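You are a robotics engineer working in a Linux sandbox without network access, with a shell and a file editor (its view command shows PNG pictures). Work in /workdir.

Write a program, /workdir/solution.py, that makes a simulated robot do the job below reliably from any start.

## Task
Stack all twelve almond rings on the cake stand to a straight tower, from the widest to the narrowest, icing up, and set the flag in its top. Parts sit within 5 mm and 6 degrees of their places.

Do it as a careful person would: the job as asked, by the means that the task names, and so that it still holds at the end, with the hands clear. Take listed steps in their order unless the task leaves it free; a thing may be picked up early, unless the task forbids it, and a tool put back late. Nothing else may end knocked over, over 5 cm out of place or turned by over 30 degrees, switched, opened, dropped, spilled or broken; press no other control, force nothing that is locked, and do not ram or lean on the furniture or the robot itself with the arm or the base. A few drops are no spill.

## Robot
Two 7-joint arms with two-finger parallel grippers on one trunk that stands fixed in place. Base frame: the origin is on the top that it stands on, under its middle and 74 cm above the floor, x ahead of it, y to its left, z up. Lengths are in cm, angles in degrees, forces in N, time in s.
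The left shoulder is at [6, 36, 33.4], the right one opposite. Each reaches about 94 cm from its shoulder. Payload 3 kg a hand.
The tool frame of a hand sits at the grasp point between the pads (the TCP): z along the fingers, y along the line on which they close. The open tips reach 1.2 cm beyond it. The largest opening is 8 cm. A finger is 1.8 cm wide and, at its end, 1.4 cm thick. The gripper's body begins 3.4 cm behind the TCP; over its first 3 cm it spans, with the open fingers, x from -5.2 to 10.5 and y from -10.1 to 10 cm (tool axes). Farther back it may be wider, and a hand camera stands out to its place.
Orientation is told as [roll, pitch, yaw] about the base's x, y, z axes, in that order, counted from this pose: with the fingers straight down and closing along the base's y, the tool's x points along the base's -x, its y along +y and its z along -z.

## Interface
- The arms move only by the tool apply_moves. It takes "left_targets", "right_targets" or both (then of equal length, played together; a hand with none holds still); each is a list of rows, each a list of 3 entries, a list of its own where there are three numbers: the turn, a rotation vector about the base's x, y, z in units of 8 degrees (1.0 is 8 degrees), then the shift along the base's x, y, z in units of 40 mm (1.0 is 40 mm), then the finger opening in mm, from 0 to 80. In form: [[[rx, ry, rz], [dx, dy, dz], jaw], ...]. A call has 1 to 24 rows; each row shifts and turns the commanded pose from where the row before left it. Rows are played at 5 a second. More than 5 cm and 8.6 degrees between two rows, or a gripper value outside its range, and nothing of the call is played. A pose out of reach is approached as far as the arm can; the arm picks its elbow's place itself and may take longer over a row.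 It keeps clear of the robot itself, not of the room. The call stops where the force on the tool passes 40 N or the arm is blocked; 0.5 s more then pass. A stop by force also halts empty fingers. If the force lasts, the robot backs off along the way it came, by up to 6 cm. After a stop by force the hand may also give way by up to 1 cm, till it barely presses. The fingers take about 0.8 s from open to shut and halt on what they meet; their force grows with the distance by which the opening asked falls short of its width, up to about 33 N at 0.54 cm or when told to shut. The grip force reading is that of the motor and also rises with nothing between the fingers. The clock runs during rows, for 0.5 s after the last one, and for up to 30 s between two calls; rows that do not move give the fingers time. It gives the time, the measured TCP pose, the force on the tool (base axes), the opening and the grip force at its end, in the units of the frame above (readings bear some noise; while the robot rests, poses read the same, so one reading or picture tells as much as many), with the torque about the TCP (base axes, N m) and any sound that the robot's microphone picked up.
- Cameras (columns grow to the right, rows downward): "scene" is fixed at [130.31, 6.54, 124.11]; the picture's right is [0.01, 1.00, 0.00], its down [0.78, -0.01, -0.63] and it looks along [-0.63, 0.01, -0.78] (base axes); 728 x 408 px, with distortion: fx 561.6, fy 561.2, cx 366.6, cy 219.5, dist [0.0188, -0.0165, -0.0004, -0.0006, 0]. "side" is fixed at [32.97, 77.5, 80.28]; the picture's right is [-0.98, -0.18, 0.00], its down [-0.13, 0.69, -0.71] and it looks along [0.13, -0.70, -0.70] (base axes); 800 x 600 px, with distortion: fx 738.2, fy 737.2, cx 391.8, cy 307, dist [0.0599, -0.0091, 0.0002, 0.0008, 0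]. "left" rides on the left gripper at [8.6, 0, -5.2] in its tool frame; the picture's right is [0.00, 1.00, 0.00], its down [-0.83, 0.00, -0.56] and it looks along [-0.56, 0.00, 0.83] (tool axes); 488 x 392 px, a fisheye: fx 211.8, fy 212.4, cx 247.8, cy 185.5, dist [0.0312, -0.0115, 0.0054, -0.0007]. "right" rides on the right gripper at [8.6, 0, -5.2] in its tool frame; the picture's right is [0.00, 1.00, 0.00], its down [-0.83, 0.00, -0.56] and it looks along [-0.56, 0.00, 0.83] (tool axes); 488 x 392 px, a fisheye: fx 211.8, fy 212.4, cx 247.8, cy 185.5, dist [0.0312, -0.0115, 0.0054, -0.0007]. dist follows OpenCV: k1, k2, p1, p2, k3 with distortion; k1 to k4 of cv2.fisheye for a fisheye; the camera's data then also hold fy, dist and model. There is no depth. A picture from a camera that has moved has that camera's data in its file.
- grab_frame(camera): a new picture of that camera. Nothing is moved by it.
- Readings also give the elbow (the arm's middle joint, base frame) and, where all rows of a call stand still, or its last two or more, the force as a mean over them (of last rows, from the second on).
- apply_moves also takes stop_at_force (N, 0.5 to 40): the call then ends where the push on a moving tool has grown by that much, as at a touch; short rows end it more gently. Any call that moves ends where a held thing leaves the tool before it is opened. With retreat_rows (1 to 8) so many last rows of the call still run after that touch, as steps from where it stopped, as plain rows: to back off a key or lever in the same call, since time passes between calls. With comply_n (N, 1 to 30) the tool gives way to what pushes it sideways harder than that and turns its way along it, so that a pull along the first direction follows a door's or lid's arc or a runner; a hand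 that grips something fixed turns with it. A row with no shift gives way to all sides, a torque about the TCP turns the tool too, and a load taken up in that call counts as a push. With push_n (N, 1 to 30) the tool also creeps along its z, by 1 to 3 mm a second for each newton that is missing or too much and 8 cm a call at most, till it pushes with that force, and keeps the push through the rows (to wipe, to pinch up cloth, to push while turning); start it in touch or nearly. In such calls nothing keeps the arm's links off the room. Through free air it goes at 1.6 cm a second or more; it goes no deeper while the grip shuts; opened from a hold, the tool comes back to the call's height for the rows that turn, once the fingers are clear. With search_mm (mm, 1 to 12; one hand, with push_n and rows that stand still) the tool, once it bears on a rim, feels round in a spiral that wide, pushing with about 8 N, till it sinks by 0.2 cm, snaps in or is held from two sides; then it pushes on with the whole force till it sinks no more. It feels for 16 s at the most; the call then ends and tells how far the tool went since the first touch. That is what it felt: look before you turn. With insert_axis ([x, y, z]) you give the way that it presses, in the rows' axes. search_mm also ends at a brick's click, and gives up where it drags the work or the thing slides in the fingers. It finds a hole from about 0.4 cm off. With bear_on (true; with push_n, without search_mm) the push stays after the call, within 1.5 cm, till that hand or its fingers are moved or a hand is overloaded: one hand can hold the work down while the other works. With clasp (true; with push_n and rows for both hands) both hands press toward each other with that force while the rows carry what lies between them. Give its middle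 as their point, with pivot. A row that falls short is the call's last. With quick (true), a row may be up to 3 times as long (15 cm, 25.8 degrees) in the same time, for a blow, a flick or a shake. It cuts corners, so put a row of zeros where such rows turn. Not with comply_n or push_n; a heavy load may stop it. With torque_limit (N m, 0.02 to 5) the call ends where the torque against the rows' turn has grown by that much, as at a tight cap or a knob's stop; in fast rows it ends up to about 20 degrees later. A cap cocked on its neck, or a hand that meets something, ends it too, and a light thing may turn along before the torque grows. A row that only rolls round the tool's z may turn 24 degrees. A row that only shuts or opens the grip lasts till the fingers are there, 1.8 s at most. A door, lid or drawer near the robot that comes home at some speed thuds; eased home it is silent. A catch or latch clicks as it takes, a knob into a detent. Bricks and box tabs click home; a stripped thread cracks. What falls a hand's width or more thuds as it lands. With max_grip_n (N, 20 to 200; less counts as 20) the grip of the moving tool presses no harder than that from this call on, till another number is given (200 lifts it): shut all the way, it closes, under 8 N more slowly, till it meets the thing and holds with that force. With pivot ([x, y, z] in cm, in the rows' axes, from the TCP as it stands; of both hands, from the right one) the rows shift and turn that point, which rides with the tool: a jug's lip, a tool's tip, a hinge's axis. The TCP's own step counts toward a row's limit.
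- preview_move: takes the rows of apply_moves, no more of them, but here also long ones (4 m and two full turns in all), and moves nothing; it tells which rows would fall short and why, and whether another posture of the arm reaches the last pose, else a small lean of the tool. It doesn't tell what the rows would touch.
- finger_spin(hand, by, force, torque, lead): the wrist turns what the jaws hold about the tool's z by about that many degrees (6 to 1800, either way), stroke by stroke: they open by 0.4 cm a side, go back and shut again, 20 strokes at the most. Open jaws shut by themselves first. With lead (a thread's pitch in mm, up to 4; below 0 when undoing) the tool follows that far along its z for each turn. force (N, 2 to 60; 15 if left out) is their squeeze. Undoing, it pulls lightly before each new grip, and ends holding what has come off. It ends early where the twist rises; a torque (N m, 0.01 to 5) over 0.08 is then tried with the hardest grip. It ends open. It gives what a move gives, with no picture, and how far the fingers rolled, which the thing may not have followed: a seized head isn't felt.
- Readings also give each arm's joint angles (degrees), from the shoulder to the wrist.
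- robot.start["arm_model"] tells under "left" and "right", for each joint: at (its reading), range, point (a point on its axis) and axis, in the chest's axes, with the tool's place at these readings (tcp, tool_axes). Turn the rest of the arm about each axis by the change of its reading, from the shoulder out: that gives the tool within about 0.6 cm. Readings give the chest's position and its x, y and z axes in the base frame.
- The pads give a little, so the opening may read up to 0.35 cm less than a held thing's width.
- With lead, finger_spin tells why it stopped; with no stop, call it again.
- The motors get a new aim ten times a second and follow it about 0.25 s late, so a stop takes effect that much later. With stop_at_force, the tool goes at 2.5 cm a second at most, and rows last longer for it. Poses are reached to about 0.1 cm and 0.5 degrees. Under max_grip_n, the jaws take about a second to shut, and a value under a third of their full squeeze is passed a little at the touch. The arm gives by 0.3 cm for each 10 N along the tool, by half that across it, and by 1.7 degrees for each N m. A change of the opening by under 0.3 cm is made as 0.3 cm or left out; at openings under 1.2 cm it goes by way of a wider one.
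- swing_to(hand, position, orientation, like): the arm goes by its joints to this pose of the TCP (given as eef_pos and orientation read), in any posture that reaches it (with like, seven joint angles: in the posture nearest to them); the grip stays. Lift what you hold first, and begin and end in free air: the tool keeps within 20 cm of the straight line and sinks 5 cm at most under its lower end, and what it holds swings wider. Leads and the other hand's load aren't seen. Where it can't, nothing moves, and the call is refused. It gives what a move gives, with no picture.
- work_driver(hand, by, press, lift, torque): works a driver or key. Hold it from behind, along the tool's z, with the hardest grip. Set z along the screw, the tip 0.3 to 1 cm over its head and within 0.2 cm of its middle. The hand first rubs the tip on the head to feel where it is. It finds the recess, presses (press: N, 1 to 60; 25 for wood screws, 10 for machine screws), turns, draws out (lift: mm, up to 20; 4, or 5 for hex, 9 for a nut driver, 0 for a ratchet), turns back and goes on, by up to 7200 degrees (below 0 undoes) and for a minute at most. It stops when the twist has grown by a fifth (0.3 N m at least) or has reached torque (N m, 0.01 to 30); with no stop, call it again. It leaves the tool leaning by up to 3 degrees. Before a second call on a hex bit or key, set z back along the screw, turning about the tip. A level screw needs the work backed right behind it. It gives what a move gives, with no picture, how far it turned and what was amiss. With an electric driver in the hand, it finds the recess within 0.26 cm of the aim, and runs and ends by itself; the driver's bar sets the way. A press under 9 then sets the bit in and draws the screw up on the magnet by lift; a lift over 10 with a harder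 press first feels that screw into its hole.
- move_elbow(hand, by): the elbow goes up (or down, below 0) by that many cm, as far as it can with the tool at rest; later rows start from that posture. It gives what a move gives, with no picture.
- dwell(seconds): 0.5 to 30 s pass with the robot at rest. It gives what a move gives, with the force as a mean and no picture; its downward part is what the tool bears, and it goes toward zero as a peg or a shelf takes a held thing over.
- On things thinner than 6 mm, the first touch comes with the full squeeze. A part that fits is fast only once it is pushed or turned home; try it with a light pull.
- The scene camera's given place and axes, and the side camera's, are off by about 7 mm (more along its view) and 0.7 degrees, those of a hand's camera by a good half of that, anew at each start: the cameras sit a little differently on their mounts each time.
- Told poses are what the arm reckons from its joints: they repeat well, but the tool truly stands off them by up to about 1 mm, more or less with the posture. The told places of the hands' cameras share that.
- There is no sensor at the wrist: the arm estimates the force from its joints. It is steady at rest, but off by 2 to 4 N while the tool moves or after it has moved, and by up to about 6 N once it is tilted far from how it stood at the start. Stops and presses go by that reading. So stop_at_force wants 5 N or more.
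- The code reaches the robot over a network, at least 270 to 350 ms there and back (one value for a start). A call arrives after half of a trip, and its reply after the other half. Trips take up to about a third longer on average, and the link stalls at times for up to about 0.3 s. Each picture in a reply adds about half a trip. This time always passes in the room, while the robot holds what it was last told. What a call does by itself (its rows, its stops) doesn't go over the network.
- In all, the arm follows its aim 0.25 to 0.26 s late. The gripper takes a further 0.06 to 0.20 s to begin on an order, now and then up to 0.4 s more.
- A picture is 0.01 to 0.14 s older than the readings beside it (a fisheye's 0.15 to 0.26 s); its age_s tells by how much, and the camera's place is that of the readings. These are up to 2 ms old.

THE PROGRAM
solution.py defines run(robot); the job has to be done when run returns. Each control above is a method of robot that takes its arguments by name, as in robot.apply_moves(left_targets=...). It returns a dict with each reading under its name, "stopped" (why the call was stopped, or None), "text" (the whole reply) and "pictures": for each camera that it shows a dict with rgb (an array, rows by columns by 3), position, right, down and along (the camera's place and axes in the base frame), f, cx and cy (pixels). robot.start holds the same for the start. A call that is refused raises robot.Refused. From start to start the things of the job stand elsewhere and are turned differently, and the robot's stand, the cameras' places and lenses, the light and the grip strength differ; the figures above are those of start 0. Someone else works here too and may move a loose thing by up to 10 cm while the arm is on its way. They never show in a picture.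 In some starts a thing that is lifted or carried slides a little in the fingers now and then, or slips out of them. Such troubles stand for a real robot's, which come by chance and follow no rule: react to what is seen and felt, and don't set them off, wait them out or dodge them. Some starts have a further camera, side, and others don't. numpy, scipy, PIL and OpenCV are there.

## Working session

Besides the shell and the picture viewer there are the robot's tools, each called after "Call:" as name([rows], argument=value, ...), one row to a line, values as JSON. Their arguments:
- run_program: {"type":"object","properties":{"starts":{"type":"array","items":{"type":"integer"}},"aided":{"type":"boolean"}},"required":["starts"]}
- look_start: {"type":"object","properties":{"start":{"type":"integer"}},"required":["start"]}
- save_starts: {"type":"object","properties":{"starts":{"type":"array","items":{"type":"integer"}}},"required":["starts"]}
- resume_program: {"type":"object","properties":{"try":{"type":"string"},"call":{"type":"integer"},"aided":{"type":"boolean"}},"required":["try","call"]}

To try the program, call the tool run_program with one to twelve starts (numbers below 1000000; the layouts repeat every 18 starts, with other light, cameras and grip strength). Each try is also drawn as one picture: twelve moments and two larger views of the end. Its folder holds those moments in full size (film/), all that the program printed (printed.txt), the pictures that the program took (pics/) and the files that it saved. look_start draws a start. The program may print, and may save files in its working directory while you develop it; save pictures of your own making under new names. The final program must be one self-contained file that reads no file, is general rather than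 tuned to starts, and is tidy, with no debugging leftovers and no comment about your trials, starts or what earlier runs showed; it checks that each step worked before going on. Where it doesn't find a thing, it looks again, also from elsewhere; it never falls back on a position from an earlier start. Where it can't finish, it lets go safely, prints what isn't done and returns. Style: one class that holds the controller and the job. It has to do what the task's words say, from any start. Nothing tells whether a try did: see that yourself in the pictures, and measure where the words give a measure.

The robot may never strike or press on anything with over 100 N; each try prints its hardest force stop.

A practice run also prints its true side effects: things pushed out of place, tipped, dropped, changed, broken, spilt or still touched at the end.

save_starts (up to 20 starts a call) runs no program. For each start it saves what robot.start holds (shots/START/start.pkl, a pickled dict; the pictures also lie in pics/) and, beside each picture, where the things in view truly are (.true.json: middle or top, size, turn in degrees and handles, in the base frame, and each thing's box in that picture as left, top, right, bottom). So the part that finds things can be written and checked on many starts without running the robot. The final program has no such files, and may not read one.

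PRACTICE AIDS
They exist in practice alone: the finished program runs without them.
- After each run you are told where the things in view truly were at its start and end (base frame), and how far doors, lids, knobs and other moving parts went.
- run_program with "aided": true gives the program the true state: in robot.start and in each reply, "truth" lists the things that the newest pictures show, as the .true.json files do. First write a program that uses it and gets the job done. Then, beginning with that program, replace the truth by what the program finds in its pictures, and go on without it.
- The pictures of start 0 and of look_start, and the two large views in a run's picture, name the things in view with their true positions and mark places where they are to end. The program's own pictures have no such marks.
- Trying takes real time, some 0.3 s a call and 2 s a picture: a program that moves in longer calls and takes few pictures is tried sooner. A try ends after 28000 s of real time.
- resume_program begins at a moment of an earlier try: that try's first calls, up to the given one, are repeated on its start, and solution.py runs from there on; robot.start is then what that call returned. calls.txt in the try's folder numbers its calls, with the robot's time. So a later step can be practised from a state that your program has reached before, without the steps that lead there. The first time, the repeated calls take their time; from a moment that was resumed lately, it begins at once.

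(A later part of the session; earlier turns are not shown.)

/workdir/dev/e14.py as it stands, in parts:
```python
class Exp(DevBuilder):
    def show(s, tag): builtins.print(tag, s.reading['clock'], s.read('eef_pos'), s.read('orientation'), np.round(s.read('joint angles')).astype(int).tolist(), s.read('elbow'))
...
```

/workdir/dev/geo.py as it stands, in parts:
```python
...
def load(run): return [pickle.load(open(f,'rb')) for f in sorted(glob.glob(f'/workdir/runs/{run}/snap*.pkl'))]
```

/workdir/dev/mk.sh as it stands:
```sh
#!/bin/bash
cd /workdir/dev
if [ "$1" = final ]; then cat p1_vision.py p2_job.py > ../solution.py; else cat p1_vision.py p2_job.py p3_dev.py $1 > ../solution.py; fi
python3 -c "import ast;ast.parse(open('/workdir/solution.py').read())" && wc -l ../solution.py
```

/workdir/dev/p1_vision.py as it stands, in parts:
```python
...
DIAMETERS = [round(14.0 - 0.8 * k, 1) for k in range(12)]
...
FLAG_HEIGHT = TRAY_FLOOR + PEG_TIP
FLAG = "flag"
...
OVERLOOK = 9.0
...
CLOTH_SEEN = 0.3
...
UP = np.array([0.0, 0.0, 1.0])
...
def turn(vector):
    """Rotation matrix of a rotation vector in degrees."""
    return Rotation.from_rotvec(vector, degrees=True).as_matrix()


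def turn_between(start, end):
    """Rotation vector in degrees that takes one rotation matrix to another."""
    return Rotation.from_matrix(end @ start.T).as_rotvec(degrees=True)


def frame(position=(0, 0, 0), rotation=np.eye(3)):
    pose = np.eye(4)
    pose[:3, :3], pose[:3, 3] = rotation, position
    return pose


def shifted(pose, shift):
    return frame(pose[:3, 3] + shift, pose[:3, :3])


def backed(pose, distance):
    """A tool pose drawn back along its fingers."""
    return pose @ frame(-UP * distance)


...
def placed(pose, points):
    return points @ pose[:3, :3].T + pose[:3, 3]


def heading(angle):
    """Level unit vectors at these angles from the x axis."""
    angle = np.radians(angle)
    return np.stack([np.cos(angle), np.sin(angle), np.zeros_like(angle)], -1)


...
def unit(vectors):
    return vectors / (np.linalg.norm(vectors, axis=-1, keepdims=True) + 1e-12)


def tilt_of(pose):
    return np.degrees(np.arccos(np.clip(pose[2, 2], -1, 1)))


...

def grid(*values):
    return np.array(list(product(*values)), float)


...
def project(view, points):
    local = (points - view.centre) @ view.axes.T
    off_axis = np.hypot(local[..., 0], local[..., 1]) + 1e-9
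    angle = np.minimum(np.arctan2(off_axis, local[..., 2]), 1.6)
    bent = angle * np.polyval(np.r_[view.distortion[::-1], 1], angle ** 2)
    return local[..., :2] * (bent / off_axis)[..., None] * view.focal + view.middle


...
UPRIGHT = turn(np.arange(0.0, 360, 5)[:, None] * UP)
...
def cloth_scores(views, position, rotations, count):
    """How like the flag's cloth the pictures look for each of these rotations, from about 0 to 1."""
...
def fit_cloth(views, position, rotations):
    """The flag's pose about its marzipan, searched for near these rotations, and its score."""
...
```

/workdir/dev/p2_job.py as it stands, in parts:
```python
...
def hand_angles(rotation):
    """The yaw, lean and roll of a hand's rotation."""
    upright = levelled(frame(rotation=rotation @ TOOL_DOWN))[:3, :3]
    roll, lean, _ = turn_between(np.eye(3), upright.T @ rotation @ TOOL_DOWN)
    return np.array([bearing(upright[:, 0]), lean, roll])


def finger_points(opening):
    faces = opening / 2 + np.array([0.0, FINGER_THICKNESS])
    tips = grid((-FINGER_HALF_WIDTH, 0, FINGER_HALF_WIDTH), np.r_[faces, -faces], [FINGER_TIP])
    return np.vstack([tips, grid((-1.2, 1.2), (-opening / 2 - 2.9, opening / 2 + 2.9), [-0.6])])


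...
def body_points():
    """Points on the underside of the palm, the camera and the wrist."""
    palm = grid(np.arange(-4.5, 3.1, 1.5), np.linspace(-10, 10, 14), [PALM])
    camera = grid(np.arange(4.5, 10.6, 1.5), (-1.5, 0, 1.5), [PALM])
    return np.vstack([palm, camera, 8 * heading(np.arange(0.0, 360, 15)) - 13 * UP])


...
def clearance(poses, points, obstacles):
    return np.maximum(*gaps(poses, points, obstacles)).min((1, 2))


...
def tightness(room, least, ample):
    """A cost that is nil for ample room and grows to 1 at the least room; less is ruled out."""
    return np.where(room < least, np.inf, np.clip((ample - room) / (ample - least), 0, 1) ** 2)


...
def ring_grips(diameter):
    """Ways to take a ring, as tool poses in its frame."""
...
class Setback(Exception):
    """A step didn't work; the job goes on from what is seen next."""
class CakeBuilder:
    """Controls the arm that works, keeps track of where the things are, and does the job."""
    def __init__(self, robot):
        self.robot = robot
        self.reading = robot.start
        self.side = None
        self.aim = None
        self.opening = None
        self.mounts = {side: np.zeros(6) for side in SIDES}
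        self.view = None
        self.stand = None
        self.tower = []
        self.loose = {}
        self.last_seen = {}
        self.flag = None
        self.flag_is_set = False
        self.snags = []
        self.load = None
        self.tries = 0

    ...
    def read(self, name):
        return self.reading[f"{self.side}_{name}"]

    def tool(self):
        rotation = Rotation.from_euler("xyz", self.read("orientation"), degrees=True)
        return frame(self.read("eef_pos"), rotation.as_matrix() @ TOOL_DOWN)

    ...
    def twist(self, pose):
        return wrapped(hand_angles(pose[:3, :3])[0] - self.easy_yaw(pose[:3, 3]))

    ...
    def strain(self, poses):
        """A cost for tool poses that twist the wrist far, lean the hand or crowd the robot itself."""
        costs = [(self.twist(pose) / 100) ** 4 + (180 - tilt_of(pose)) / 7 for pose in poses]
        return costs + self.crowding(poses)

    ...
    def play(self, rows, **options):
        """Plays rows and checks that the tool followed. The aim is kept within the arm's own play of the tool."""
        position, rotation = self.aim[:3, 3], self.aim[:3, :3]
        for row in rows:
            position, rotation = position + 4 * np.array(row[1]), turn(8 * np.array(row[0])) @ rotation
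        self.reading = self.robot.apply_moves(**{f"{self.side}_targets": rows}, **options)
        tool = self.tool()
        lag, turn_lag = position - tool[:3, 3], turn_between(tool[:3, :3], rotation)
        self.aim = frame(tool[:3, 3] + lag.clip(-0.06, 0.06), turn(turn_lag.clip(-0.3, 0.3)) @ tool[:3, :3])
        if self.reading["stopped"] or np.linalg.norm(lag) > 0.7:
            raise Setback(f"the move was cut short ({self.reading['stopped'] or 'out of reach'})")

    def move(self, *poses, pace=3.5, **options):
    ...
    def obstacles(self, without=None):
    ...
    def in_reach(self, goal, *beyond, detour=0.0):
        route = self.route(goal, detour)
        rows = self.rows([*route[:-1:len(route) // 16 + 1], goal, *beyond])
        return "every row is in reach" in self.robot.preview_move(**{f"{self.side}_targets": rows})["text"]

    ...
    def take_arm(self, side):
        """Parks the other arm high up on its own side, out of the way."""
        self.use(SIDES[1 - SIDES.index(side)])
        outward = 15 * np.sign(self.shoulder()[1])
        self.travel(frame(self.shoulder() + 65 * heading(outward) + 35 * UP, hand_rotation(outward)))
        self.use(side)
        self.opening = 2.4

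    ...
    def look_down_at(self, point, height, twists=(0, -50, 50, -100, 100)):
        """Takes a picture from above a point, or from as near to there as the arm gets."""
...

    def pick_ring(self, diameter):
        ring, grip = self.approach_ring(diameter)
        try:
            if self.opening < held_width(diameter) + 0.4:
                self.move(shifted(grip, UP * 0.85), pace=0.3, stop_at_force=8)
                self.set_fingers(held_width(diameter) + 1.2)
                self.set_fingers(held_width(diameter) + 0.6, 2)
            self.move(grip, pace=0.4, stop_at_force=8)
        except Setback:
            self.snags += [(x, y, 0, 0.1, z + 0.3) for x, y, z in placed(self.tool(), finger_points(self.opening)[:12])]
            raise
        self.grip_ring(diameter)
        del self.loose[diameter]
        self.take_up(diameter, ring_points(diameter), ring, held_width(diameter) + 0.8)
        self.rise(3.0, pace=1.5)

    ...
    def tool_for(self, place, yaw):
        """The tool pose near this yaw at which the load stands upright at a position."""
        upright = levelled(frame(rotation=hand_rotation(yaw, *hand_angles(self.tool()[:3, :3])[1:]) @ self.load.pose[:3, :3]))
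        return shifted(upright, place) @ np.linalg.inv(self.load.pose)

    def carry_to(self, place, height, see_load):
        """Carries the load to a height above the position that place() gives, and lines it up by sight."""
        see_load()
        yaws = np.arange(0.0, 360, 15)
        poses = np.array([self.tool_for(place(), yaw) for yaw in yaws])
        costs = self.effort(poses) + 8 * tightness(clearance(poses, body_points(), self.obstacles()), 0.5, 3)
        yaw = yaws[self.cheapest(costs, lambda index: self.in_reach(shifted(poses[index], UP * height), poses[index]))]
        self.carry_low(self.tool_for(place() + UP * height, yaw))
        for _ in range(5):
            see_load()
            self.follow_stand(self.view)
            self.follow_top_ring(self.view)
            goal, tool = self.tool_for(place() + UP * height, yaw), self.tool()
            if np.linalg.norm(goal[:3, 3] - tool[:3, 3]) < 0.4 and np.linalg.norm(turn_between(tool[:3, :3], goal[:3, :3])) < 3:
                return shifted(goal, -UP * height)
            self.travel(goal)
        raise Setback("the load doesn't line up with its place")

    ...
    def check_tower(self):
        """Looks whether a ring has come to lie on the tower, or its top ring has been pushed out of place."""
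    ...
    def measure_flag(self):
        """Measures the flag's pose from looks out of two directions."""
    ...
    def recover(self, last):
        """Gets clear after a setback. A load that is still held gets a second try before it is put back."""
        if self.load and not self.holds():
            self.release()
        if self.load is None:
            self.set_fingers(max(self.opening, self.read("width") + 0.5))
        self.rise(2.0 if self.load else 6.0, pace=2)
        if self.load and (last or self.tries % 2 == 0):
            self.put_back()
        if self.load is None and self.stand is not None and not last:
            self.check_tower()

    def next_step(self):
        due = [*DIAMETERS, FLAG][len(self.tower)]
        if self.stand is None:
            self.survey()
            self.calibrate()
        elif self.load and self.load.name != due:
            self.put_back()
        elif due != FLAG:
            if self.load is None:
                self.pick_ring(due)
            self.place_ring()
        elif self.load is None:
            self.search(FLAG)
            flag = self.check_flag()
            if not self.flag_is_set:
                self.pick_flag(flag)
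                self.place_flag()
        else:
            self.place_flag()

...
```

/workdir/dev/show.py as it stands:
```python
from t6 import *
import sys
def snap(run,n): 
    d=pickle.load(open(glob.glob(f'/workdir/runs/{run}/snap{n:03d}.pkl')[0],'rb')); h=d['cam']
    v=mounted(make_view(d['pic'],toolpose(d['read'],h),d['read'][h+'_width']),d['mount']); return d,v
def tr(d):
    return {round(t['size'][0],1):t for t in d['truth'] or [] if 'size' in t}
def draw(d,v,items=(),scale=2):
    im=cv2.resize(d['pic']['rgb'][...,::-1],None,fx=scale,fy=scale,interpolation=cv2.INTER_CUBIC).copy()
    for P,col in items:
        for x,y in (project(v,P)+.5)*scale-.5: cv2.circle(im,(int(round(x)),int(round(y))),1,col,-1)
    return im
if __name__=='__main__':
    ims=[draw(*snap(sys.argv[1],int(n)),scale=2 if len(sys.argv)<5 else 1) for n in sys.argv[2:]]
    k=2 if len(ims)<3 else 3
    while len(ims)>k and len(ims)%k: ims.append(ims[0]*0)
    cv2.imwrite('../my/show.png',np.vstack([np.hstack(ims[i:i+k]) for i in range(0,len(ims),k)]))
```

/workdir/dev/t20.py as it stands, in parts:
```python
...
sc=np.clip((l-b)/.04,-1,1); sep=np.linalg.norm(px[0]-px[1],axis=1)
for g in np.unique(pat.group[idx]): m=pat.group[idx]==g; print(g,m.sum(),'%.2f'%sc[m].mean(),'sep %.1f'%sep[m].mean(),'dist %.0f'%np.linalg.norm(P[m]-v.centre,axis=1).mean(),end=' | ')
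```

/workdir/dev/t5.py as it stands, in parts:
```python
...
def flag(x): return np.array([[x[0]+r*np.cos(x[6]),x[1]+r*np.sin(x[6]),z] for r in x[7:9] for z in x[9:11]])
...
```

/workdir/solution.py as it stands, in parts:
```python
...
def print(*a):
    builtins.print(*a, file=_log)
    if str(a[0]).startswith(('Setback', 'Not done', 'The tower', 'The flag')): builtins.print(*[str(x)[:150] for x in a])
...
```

```bash
cd /workdir/dev; grep -E "seen|== ring" ../runs/070_start59/log.txt | cut -c1-260 | head -12; sed -n '/mv#225 /,/mv#245 /p' ../runs/070_start50/log.txt | cut -c1-200 | head -24; for r in ../runs/070_*; do grep -A12 "== ring 8.4" $r/log.txt | grep mv# | sed -n 2p | cut -c1-150; done
```

```text
      seen 13.2(57.9,37.4) 11.6(60.5,18.3) 9.2(47.6,27.9) 6.8(57.7,37.0) 5.2(60.4,18.4) | stand False | flag (array([50.7, 18.3,  2. ]), 58, 0.07)
      seen 13.2(57.9,37.4) 11.6(60.5,18.3) 9.2(47.6,27.9) 6.8(57.7,37.0) 5.2(60.4,18.4) | stand [36.5  5.5] | flag (array([50.7, 18.3,  2. ]), 58, 0.07)
      seen 13.2(57.9,37.4) 11.6(60.5,18.3) 9.2(47.6,27.9) 6.8(57.7,37.0) 5.2(60.4,18.4) | stand [36.5  5.5] | flag (array([50.3, 17.8,  2. ]), 63, 0.17)
      seen 13.2(57.8,37.3) 11.6(60.3,18.1) 10.8(69.8,28.9) 9.2(47.5,27.7) 6.8(57.6,36.7) 5.2(60.0,18.2) | stand [36.5  5.5] | flag (array([50.3, 17.8,  2. ]), 63, 0.17)
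      seen 13.2(57.8,37.3) 11.6(60.3,18.1) 10.8(69.8,28.9) 9.2(47.5,27.7) 6.8(57.6,36.7) 5.2(60.0,18.2) | stand [36.5  5.5] | flag (array([50.3, 17.8,  2. ]), 63, 0.17)
      seen 14.0(10.4,-17.5) 13.2(57.8,37.3) 12.4(30.0,-16.6) 11.6(60.3,18.1) 10.8(69.8,28.9) 10.0(19.9,-5.3) 9.2(47.5,27.7) 7.6(10.5,-17.4) 6.8(57.6,36.7) 6.0(29.8,-16.6) 5.2(60.0,18.2) | stand [36.5  5.5] | flag (array([50.3, 17.8,  2. ]), 63, 0.17)
== ring 14.0
      seen 14.0(10.1,-17.6) 13.2(57.8,37.3) 12.4(30.0,-16.6) 11.6(60.3,18.1) 10.8(69.8,28.9) 10.0(19.6,-5.2) 9.2(47.5,27.7) 7.6(10.1,-17.6) 6.8(57.6,36.7) 6.0(29.8,-16.6) 5.2(60.0,18.2) | stand [36.2  5.9] | flag (array([50.3, 17.8,  2. ]), 63, 0.17)
== ring 13.2
      seen 13.2(57.7,37.5) 12.4(30.0,-16.6) 11.6(60.3,18.1) 10.8(70.2,29.0) 10.0(19.6,-5.2) 9.2(47.5,27.7) 7.6(10.1,-17.6) 6.8(57.7,37.4) 6.0(29.8,-16.6) 5.2(60.0,18.2) | stand [36.2  5.9] | flag (array([50.3, 17.8,  2. ]), 63, 0.17)
== ring 12.4
      seen 12.4(29.9,-16.8) 11.6(60.3,18.1) 10.8(70.2,29.0) 10.0(19.6,-5.2) 9.2(47.5,27.7) 7.6(10.1,-17.9) 6.8(57.7,37.4) 6.0(29.9,-16.7) 5.2(60.0,18.2) | stand [36.2  5.9] | flag (array([50.3, 17.8,  2. ]), 63, 0.17)
      mv#225 t346 16 [37.21, 0.26, 21.73] [0.0, 20.0, -88.3] w 2.27 0.0 F [-0.3, -1.1, -1.7] q [33, 6, 20, 128, -15, 64, -27] pv 1
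      snap 53 ['check_tower', 'look_down_at']
    check_tower find_ring 0.54 (array([37.18,  6.34, 11.21]), np.float64(3.5))
    check_tower find_ring 0.97 (array([37.02,  6.62, 11.71]), np.float64(0.5))
    check_tower find_ring 0.52 (array([36.93,  7.11, 12.83]), np.float64(26.2))
The 9.2 cm ring is 0.15 cm and 0.5 degrees off its place.
== ring 8.4
      pv left hand would fall short: row 16 (row 16: the arm would meet the robot's body; short by 2.4 cm and 0.0 degrees; no clear posture reaches the last pose from here; it does with the tool turne
      mv#229 t354 16 [20.82, -28.06, 10.79] [0.1, -13.9, -130.0] w 2.27 0.1 F [-1.1, -1.3, -1.3] q [44, 39, 32, 109, -15, 31, -48] pv 2
      snap 54 ['pick_ring', 'approach_ring']
      seen 8.4(16.9,-27.5) 7.6(8.3,-14.6) 6.8(58.2,34.0) 6.0(28.6,-16.0) 5.2(62.5,14.6) | stand [37.1  6.6] | flag (array([53.1, 14. ,  2. ]), 64, 0.72)
      pv left hand would fall short: row 6 (row 6: the arm would meet the robot's body; short by 2.4 cm and 0.0 degrees; no clear posture reaches the last pose from here; it does with the tool turned 
      pv left hand would fall short: row 6 (row 6: the arm would meet the robot's body; short by 0.4 cm and 0.0 degrees; no clear posture reaches the last pose from here; it does with the tool turned 
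      pv left hand would fall short: row 5, 6, 7, 8, 9, 10, 11, 12, 13, 14, 15 (row 5: the arm would meet the other arm; short by 0.5 cm and 14.0 degrees; another posture of the arm reaches the last p
      mv#238 t361 8 [15.77, -24.43, 3.56] [0.0, -14.0, -160.3] w 1.78 0.0 F [-1.1, 0.0, -1.5] q [42, 46, 36, 112, -24, 30, -71] pv 7
      snap 55 ['pick_ring', 'approach_ring']
    approach_ring refit_ring 0.93 (array([ 16.97, -27.48,   1.07]), np.float64(0.8))
      mv#240 t363 4 [15.85, -24.38, 2.94] [0.0, -14.0, -160.2] w 1.78 0.0 F [-0.8, 1.0, -1.1] q [42, 47, 36, 112, -24, 29, -71] pv 0
      mv#241 t365 3 [15.85, -24.38, 2.94] [0.1, -14.0, -160.2] w 2.87 0.0 F [-0.8, 1.0, -1.1] q [42, 47, 36, 112, -24, 29, -71] pv 0
      mv#242 t366 2 [15.85, -24.38, 2.93] [0.1, -14.0, -160.2] w 2.27 0.0 F [-0.7, 0.9, -1.1] q [42, 47, 36, 112, -24, 29, -71] pv 0
      mv#243 t368 4 [15.88, -24.34, 2.05] [0.1, -14.0, -160.2] w 2.27 0.1 F [-1.0, -1.3, -3.2] q [42, 48, 35, 112, -24, 29, -71] pv 0
      mv#244 t370 4 [15.88, -24.34, 2.06] [0.1, -14.0, -160.2] w 1.62 5.6 F [-0.8, -1.4, -3.2] q [42, 48, 35, 112, -24, 29, -71] pv 0
      TRUE 8.4 [16.9, -27.5, 1.1] -> [17.0, -27.4, 3.5] tilt 12 yaw -61.0
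      mv#245 t371 4 [15.84, -24.3, 5.09] [0.0, -14.0, -160.2] w 1.61 5.6 F [-1.1, 0.4, -3.6] q [40, 45, 38, 113, -23, 31, -71] pv 0
      mv#185 t301 6 [71.52, -33.23, 3.17] [0.2, -0.1, -11.8] w 2.45 0.1 F [-0.6, 0.5, -0.8] q [14, 45, -12, 101, 15, 36, 5] pv 1
      mv#194 t296 6 [15.28, -24.51, 3.48] [0.0, -14.0, -150.7] w 2.38 0.2 F [-3.0, -2.0, -2.4] q [57, 40, 22, 115, -1, 24, -76] pv 3
      mv#184 t284 13 [57.06, 15.88, 22.16] [-0.2, 20.0, -61.8] w 2.44 0.1 F [0.0, -1.3, 0.9] q [30, 16, -6, 112, -11, 68, -32] pv 1
      mv#183 t297 13 [55.86, 17.03, 22.2] [-0.2, 20.0, -61.0] w 2.44 0.0 F [0.3, -0.1, 0.1] q [23, 14, 2, 115, -13, 68, -30] pv 1
      mv#196 t317 13 [56.74, 16.7, 22.19] [-0.2, 20.1, -61.2] w 2.38 0.0 F [-0.9, -0.4, 0.0] q [31, 15, -7, 113, -11, 68, -32] pv 1
      mv#183 t288 6 [16.44, -23.05, 3.55] [0.1, -13.6, -119.8] w 2.44 0.1 F [2.5, -1.5, 1.2] q [58, 38, 20, 122, -9, 13, -39] pv 1
      mv#205 t320 6 [17.23, -26.47, 3.54] [0.0, -14.0, -150.2] w 2.45 0.0 F [0.1, -0.2, -1.3] q [46, 46, 32, 109, -18, 28, -65] pv 1
      mv#211 t325 7 [16.81, -24.14, 3.57] [0.1, -13.8, -142.3] w 2.45 0.0 F [1.3, 0.6, -0.1] q [52, 41, 25, 116, -8, 21, -64] pv 1
      mv#183 t302 6 [16.57, -25.09, 3.45] [0.2, -13.9, -154.1] w 2.43 0.0 F [0.8, 3.4, 0.9] q [46, 45, 32, 112, -17, 27, -69] pv 1
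      mv#187 t295 6 [17.93, -21.01, 3.36] [-0.2, -7.2, -156.6] w 2.45 0.0 F [-1.0, 0.3, 1.4] q [66, 35, 11, 119, 2, 25, -83] pv 1
      mv#183 t279 13 [57.57, 16.57, 22.07] [-0.2, 19.9, -61.3] w 2.44 0.0 F [-1.1, -1.6, 0.3] q [30, 17, -6, 112, -11, 68, -32] pv 1
```

```bash
cd /workdir/dev; cat > t59.py <<'E'
from show import *
rows=[]
for a in sys.argv[1:]:
    run,n=a.split(':'); d,v=snap(run,int(n)); T=tr(d)
    if 6.5 not in T: print(a,'no flag'); continue
    t=T[6.5]; c=np.array(t['centre']); m=np.r_[c[:2]-1.66*heading(t['yaw'])[:2],FLAG_HEIGHT]
    x,y=project(v,c).astype(int); pad=lambda im:np.pad(im,((60,60),(60,60),(0,0)))[y:y+120,x:x+120]
    pose=frame(m,turn(UP*t['yaw'])); print(a,'score at truth %.2f'%cloth_scores([v],m,pose[None,:3,:3],1500)[0],'fit %.2f'%fit_cloth([v],m,UPRIGHT)[1],'dist %.0f'%np.linalg.norm(c-v.centre),'face %.2f'%abs(unit(c-v.centre)@pose[:3,1]))
    g=lambda a:np.repeat((a*255).astype(np.uint8)[...,None],3,2)
    rows.append(np.vstack([cv2.resize(pad(im),None,fx=2,fy=2,interpolation=cv2.INTER_NEAREST) for im in (d['pic']['rgb'][...,::-1],g(v.blue),g(v.yellow))]))
cv2.imwrite('../my/show.png',np.hstack(rows))
E
grep -E "snap" ../runs/070_start59/log.txt | head -24 | tr -d "[]'" | awk '{printf "%s:%s ", $2, $4}'; echo; python3 t59.py 070_start59:0 070_start59:2 070_start59:3 070_start59:17 070_start59:18 070_start59:27
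cat > e30.py <<'E'
def run(robot):
    s = CakeBuilder(robot)
    for side in ('left', 'right'):
        s.take_arm(side); s.look_down_at(np.array([30., -12, 0]), 25)
        for x in (12, 15, 18, 22):
            out = []
            for y in (-20, -24, -28, -32):
                poses = frame((x, y, 1.05)) @ ring_grips(8.4)
                costs = s.strain(poses) + 8 * tightness(clearance(poses, body_points(), s.obstacles()), 0.5, 3)
                a = b = None
                for rank, i in enumerate(np.argsort(costs)[:36]):
                    if not np.isfinite(costs[i]): break
                    if s.in_reach(backed(poses[i], OVERLOOK), poses[i]):
                        a = a or '%d c%.0f' % (rank, costs[i])
                        if s.in_reach(backed(poses[i], OVERLOOK), shifted(poses[i], -2.5 * UP)):
                            b = '%d c%.0f %s' % (rank, costs[i], hand_angles(poses[i][:3, :3])[:2].round().astype(int)); break
                out.append('%s / %s' % (a, b))
            print(side, x, ' | '.join(out))
E
cat p1_vision.py p2_job.py e30.py > ../solution.py
```

```text
0:survey 1:survey 2:look_down_at 3:look_down_at 4:look_down_at 5:look_down_at 6:calibrate 7:calibrate 8:calibrate 9:calibrate 10:calibrate 11:calibrate 12:approach_ring 13:approach_ring 14:see_held_ring 15:see_held_ring 16:place_ring 17:approach_ring 18:approach_ring 19:see_held_ring 20:see_held_ring 21:place_ring 22:approach_ring 23:approach_ring 
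070_start59:0 score at truth 0.03 fit 0.07 dist 28 face 0.05
070_start59:2 score at truth 0.12 fit 0.16 dist 33 face 0.19
070_start59:3 score at truth 0.02 fit 0.02 dist 26 face 0.01
070_start59:17 score at truth 0.00 fit 0.00 dist 14 face 0.09Traceback (most recent call last):
  File "/workdir/dev/t59.py", line 10, in <module>
    rows.append(np.vstack([cv2.resize(pad(im),None,fx=2,fy=2,interpolation=cv2.INTER_NEAREST) for im in (d['pic']['rgb'][...,::-1],g(v.blue),g(v.yellow))]))
                           ~~~~~~~~~~^^^^^^^^^^^^^^^^^^^^^^^^^^^^^^^^^^^^^^^^^^^^^^^^^^^^^^^^
cv2.error: OpenCV(4.12.0) /io/opencv/modules/imgproc/src/resize.cpp:4208: error: (-215:Assertion failed) !ssize.empty() in function 'resize'
```

View /workdir/my/show.png

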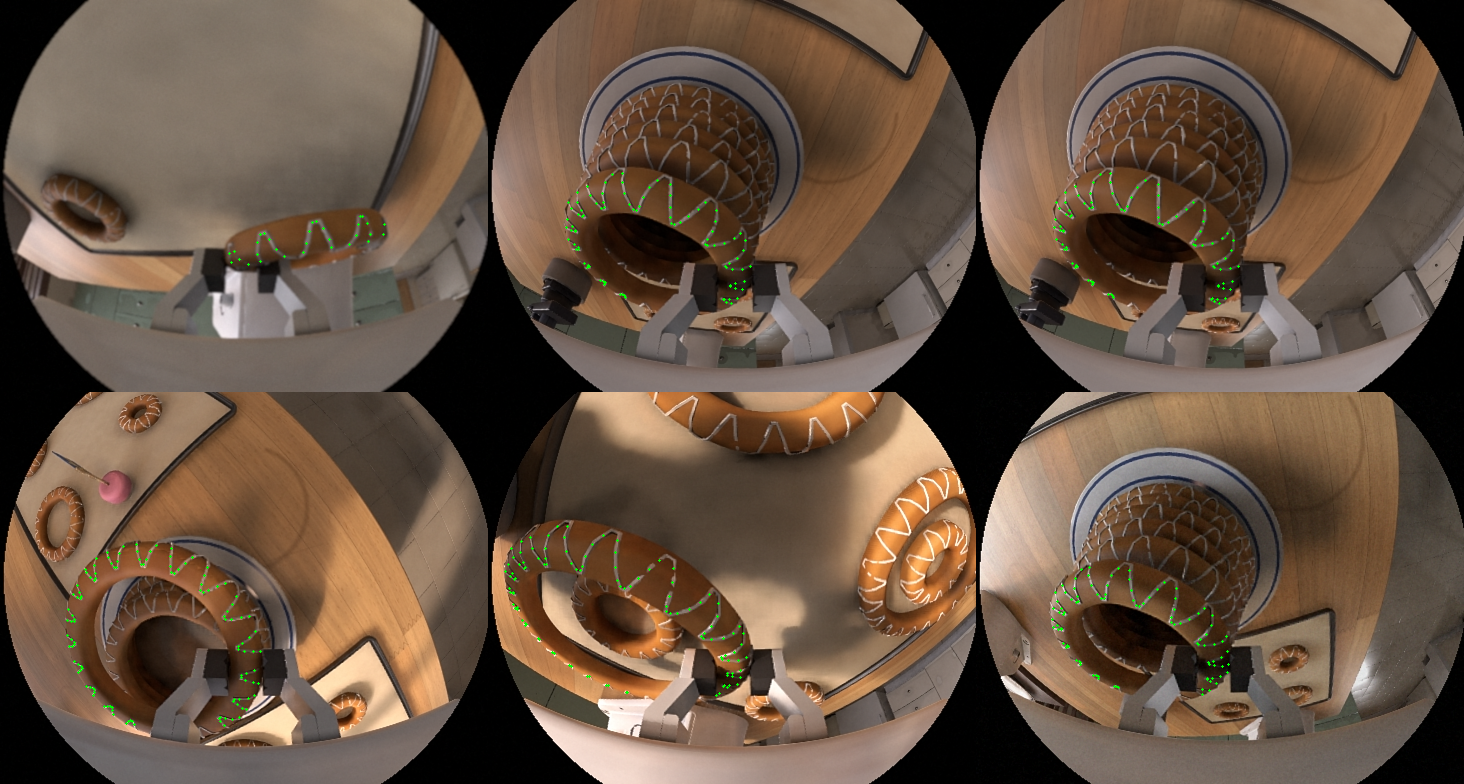

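Call:
run_program(starts=[50], aided=true)

```text
start 50: the program ran to its end; ended at 118 s after 292 calls; force stops 0; side effects: none; picture: runs/071_start50/film.png
truly, at the start (base frame, cm): china cake stand middle [37.1, 6.7, 1.7], turned 45.0 degrees; almond ring middle [8.7, -14.2, 1.1], turned 39.0 degrees; almond ring middle [58.9, 34.2, 1.1], turned 92.0 degrees; almond ring middle [28.6, -15.8, 1.1], turned 113.0 degrees; almond ring middle [63.0, 15.0, 1.1], turned 166.0 degrees; almond ring middle [72.0, 26.8, 1.1], turned -157.0 degrees; almond ring middle [19.8, -3.1, 1.1], turned -136.0 degrees; almond ring middle [49.1, 23.7, 1.1], turned -83.0 degrees; almond ring middle [16.9, -27.4, 1.1], turned -62.0 degrees; almond ring middle [8.7, -14.2, 1.1], turned -25.0 degrees; almond ring middle [58.9, 34.2, 1.1], turned 28.0 degrees; almond ring middle [28.6, -15.8, 1.1], turned 49.0 degrees; almond ring middle [63.0, 15.0, 1.1], turned 102.0 degrees; marzipan top with flag middle [53.9, 15.6, 4.2], turned 65.0 degrees; almond ring tray middle [60.3, 24.4, 0.7], turned 55.0 degrees
truly, at the end (base frame, cm): china cake stand middle [37.1, 6.7, 1.7], turned 45.0 degrees; almond ring middle [8.7, -14.2, 1.1], turned 39.0 degrees; almond ring middle [58.9, 34.2, 1.1], turned 92.0 degrees; almond ring middle [28.6, -15.8, 1.1], turned 113.0 degrees; almond ring middle [63.0, 15.0, 1.1], turned 166.0 degrees; almond ring middle [72.0, 26.8, 1.1], turned -157.0 degrees; almond ring middle [19.8, -3.1, 1.1], turned -136.0 degrees; almond ring middle [49.1, 23.7, 1.1], turned -83.0 degrees; almond ring middle [16.9, -27.4, 1.1], turned -62.0 degrees; almond ring middle [8.7, -14.2, 1.1], turned -25.0 degrees; almond ring middle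 [58.9, 34.2, 1.1], turned 28.0 degrees; almond ring middle [28.6, -15.8, 1.1], turned 49.0 degrees; almond ring middle [63.0, 15.0, 1.1], turned 102.0 degrees; marzipan top with flag middle [53.9, 15.6, 4.2], turned 65.0 degrees; almond ring sheet middle [18.2, -15.0, 0.4], turned 39.0 degrees
left 12 0 c2 / 0 c2 [-130  -14] | 4 c14 / 4 c14 [-130  -14] | None / None | None / None
left 15 0 c2 / 0 c2 [-140   -7] | 0 c7 / 0 c7 [-130  -14] | 10 c21 / 10 c21 [ 0 42] | None / None
left 18 0 c0 / 0 c0 [-50   0] | 0 c2 / 0 c2 [-120  -14] | 0 c9 / 0 c9 [-150  -14] | 0 c16 / 0 c16 [-20  28]
left 22 0 c0 / 0 c0 [-120    0] | 0 c0 / 0 c0 [-70   0] | 0 c2 / 0 c2 [-130  -14] | 0 c2 / 0 c2 [-160  -14]
right 12 0 c50 / 0 c50 [40 42] | 0 c63 / 0 c63 [100  42] | None / None | None / None
right 15 0 c45 / 0 c45 [90 42] | 0 c57 / 0 c57 [90 42] | 0 c68 / 0 c68 [80 42] | None / None
right 18 0 c38 / 0 c38 [20 42] | 0 c49 / 0 c49 [80 42] | 0 c59 / 0 c59 [70 42] | 0 c66 / 0 c66 [50 42]
right 22 0 c29 / 0 c29 [80 42] | 0 c38 / 0 c38 [70 42] | 0 c46 / 0 c46 [60 42] | 0 c51 / 0 c51 [50 42]
```

```bash
cd /workdir/dev; python3 - <<'E'
def sub(a,b):
    global s
    assert s.count(a)==1,(a,s.count(a)); s=s.replace(a,b)
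s=open('p1_vision.py').read()
sub('''def grid(*values):''','''def alike(a, b, distance, angle):
    """Whether two poses are within a distance and an angle of each other."""
    return np.linalg.norm(a[:3, 3] - b[:3, 3]) < distance and np.linalg.norm(turn_between(a[:3, :3], b[:3, :3])) < angle


def grid(*values):''')
open('p1_vision.py','w').write(s)
s=open('p2_job.py').read()
sub('''        self.snags = []
''','''        self.snags = []
        self.unreached = []
''')
sub('''        """A cost for tool poses that twist the wrist far, lean the hand or crowd the robot itself."""
        costs = [(self.twist(pose) / 100) ** 4 + (180 - tilt_of(pose)) / 7 for pose in poses]
''','''        """A cost for tool poses that twist the wrist far, lean the hand, weren't reached before or crowd the robot."""
        costs = [(self.twist(pose) / 100) ** 4 + (180 - tilt_of(pose)) / 7
                 + 5 * sum(alike(pose, other, 10, 15) for other in self.unreached) for pose in poses]
''')
sub('''        if self.reading["stopped"] or np.linalg.norm(lag) > 0.7:
            raise Setback(f"the move was cut short ({self.reading['stopped'] or 'out of reach'})")
''','''        if self.reading["stopped"]:
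            raise Setback(f"the move was cut short ({self.reading['stopped']})")
        if np.linalg.norm(lag) > 0.7:
            self.unreached.append(frame(position, rotation))
            raise Setback("the arm didn't reach its aim")
''')
sub('''            self.snags += [(x, y, 0, 0.1, z + 0.3) for x, y, z in placed(self.tool(), finger_points(self.opening)[:12])]
''','''            if self.reading["stopped"]:
                tips = placed(self.tool(), finger_points(self.opening)[:12])
                self.snags += [(x, y, 0, 0.1, z + 0.3) for x, y, z in tips]
''')
sub('''    def pick_ring(self, diameter):
''','''    def pick_ring(self, diameter):
        if self.flag and self.flag.cloth_score < CLOTH_SEEN:
            with suppress(Setback):
                self.measure_flag()
''')
sub('''            goal, tool = self.tool_for(place() + UP * height, yaw), self.tool()
            if np.linalg.norm(goal[:3, 3] - tool[:3, 3]) < 0.4 and np.linalg.norm(turn_between(tool[:3, :3], goal[:3, :3])) < 3:
''','''            goal = self.tool_for(place() + UP * height, yaw)
            if alike(goal, self.tool(), 0.4, 3):
''')
sub('''and not last:
            self.check_tower()
''','''and not last:
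            self.loose.pop(self.due(), None)
            self.check_tower()
''')
sub('''    def next_step(self):
        due = [*DIAMETERS, FLAG][len(self.tower)]
''','''    def due(self):
        """The part that goes on the tower next."""
        return [*DIAMETERS, FLAG][len(self.tower)]

    def next_step(self):
''')
sub("self.load.name != due:","self.load.name != self.due():")
sub("elif due != FLAG:","elif self.due() != FLAG:")
sub("self.pick_ring(due)","self.pick_ring(self.due())")
open('p2_job.py','w').write(s)
E
./mk.sh; grep -B8 -A3 "^Setback" ../runs/070_start56/log.txt | cut -c1-200
```

```text
1477 ../solution.py
      mv#80 t135 16 [30.89, -20.85, 10.32] [0.1, 0.2, -174.9] w 1.8 0.0 F [0.8, 1.8, 0.3] q [43, 34, 24, 111, -21, 40, -95] pv 1
      snap 22 ['pick_ring', 'approach_ring']
      seen 12.4(30.2,-15.5) 11.6(61.6,15.4) 10.8(72.9,24.9) 10.0(18.9,-5.0) 9.2(50.3,27.0) 7.6(10.6,-18.2) 6.8(61.9,35.0) 6.0(30.3,-15.5) 5.2(60.9,14.8) | stand [37.9  6.4] | flag (array([51.8, 16.4, 
      mv#83 t142 14 [25.36, -13.24, 3.19] [0.2, 0.3, -114.7] w 1.8 0.0 F [-1.2, 0.1, 0.4] q [58, 30, 9, 129, -14, 22, -36] pv 1
      snap 23 ['pick_ring', 'approach_ring']
    approach_ring refit_ring 0.97 (array([ 30.3 , -15.5 ,   0.96]), np.float64(0.3))
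   !! 144.2 stopped in row 4 (left hand): the force on the tool changed by as much as was asked; the commanded pose now lies on the row's line, as far along as the tool got | heard None | clock: 144.2
      mv#85 t144 4 [25.44, -13.25, 2.62] [0.2, 0.3, -114.7] w 1.8 0.1 F [-1.5, -1.1, 2.3] q [58, 31, 9, 129, -14, 21, -36] pv 0
Setback: the move was cut short (stopped in row 4 (left hand): the force on the tool changed by as much as was asked; the commanded pose now lies on the row's line, as far along as the tool got).
      TRUE 6.0 [30.2, -15.4, 1.0] -> [30.6, -15.6, 1.1] tilt 0 yaw 61.0
      mv#86 t146 3 [25.44, -13.25, 2.61] [0.2, 0.3, -114.7] w 2.3 0.1 F [-1.5, -1.0, 2.2] q [58, 31, 9, 129, -14, 21, -36] pv 0
      mv#87 t148 5 [25.44, -13.25, 8.65] [0.2, 0.3, -114.7] w 2.3 0.2 F [-0.3, -0.5, -1.4] q [55, 22, 13, 131, -11, 28, -38] pv 0
```

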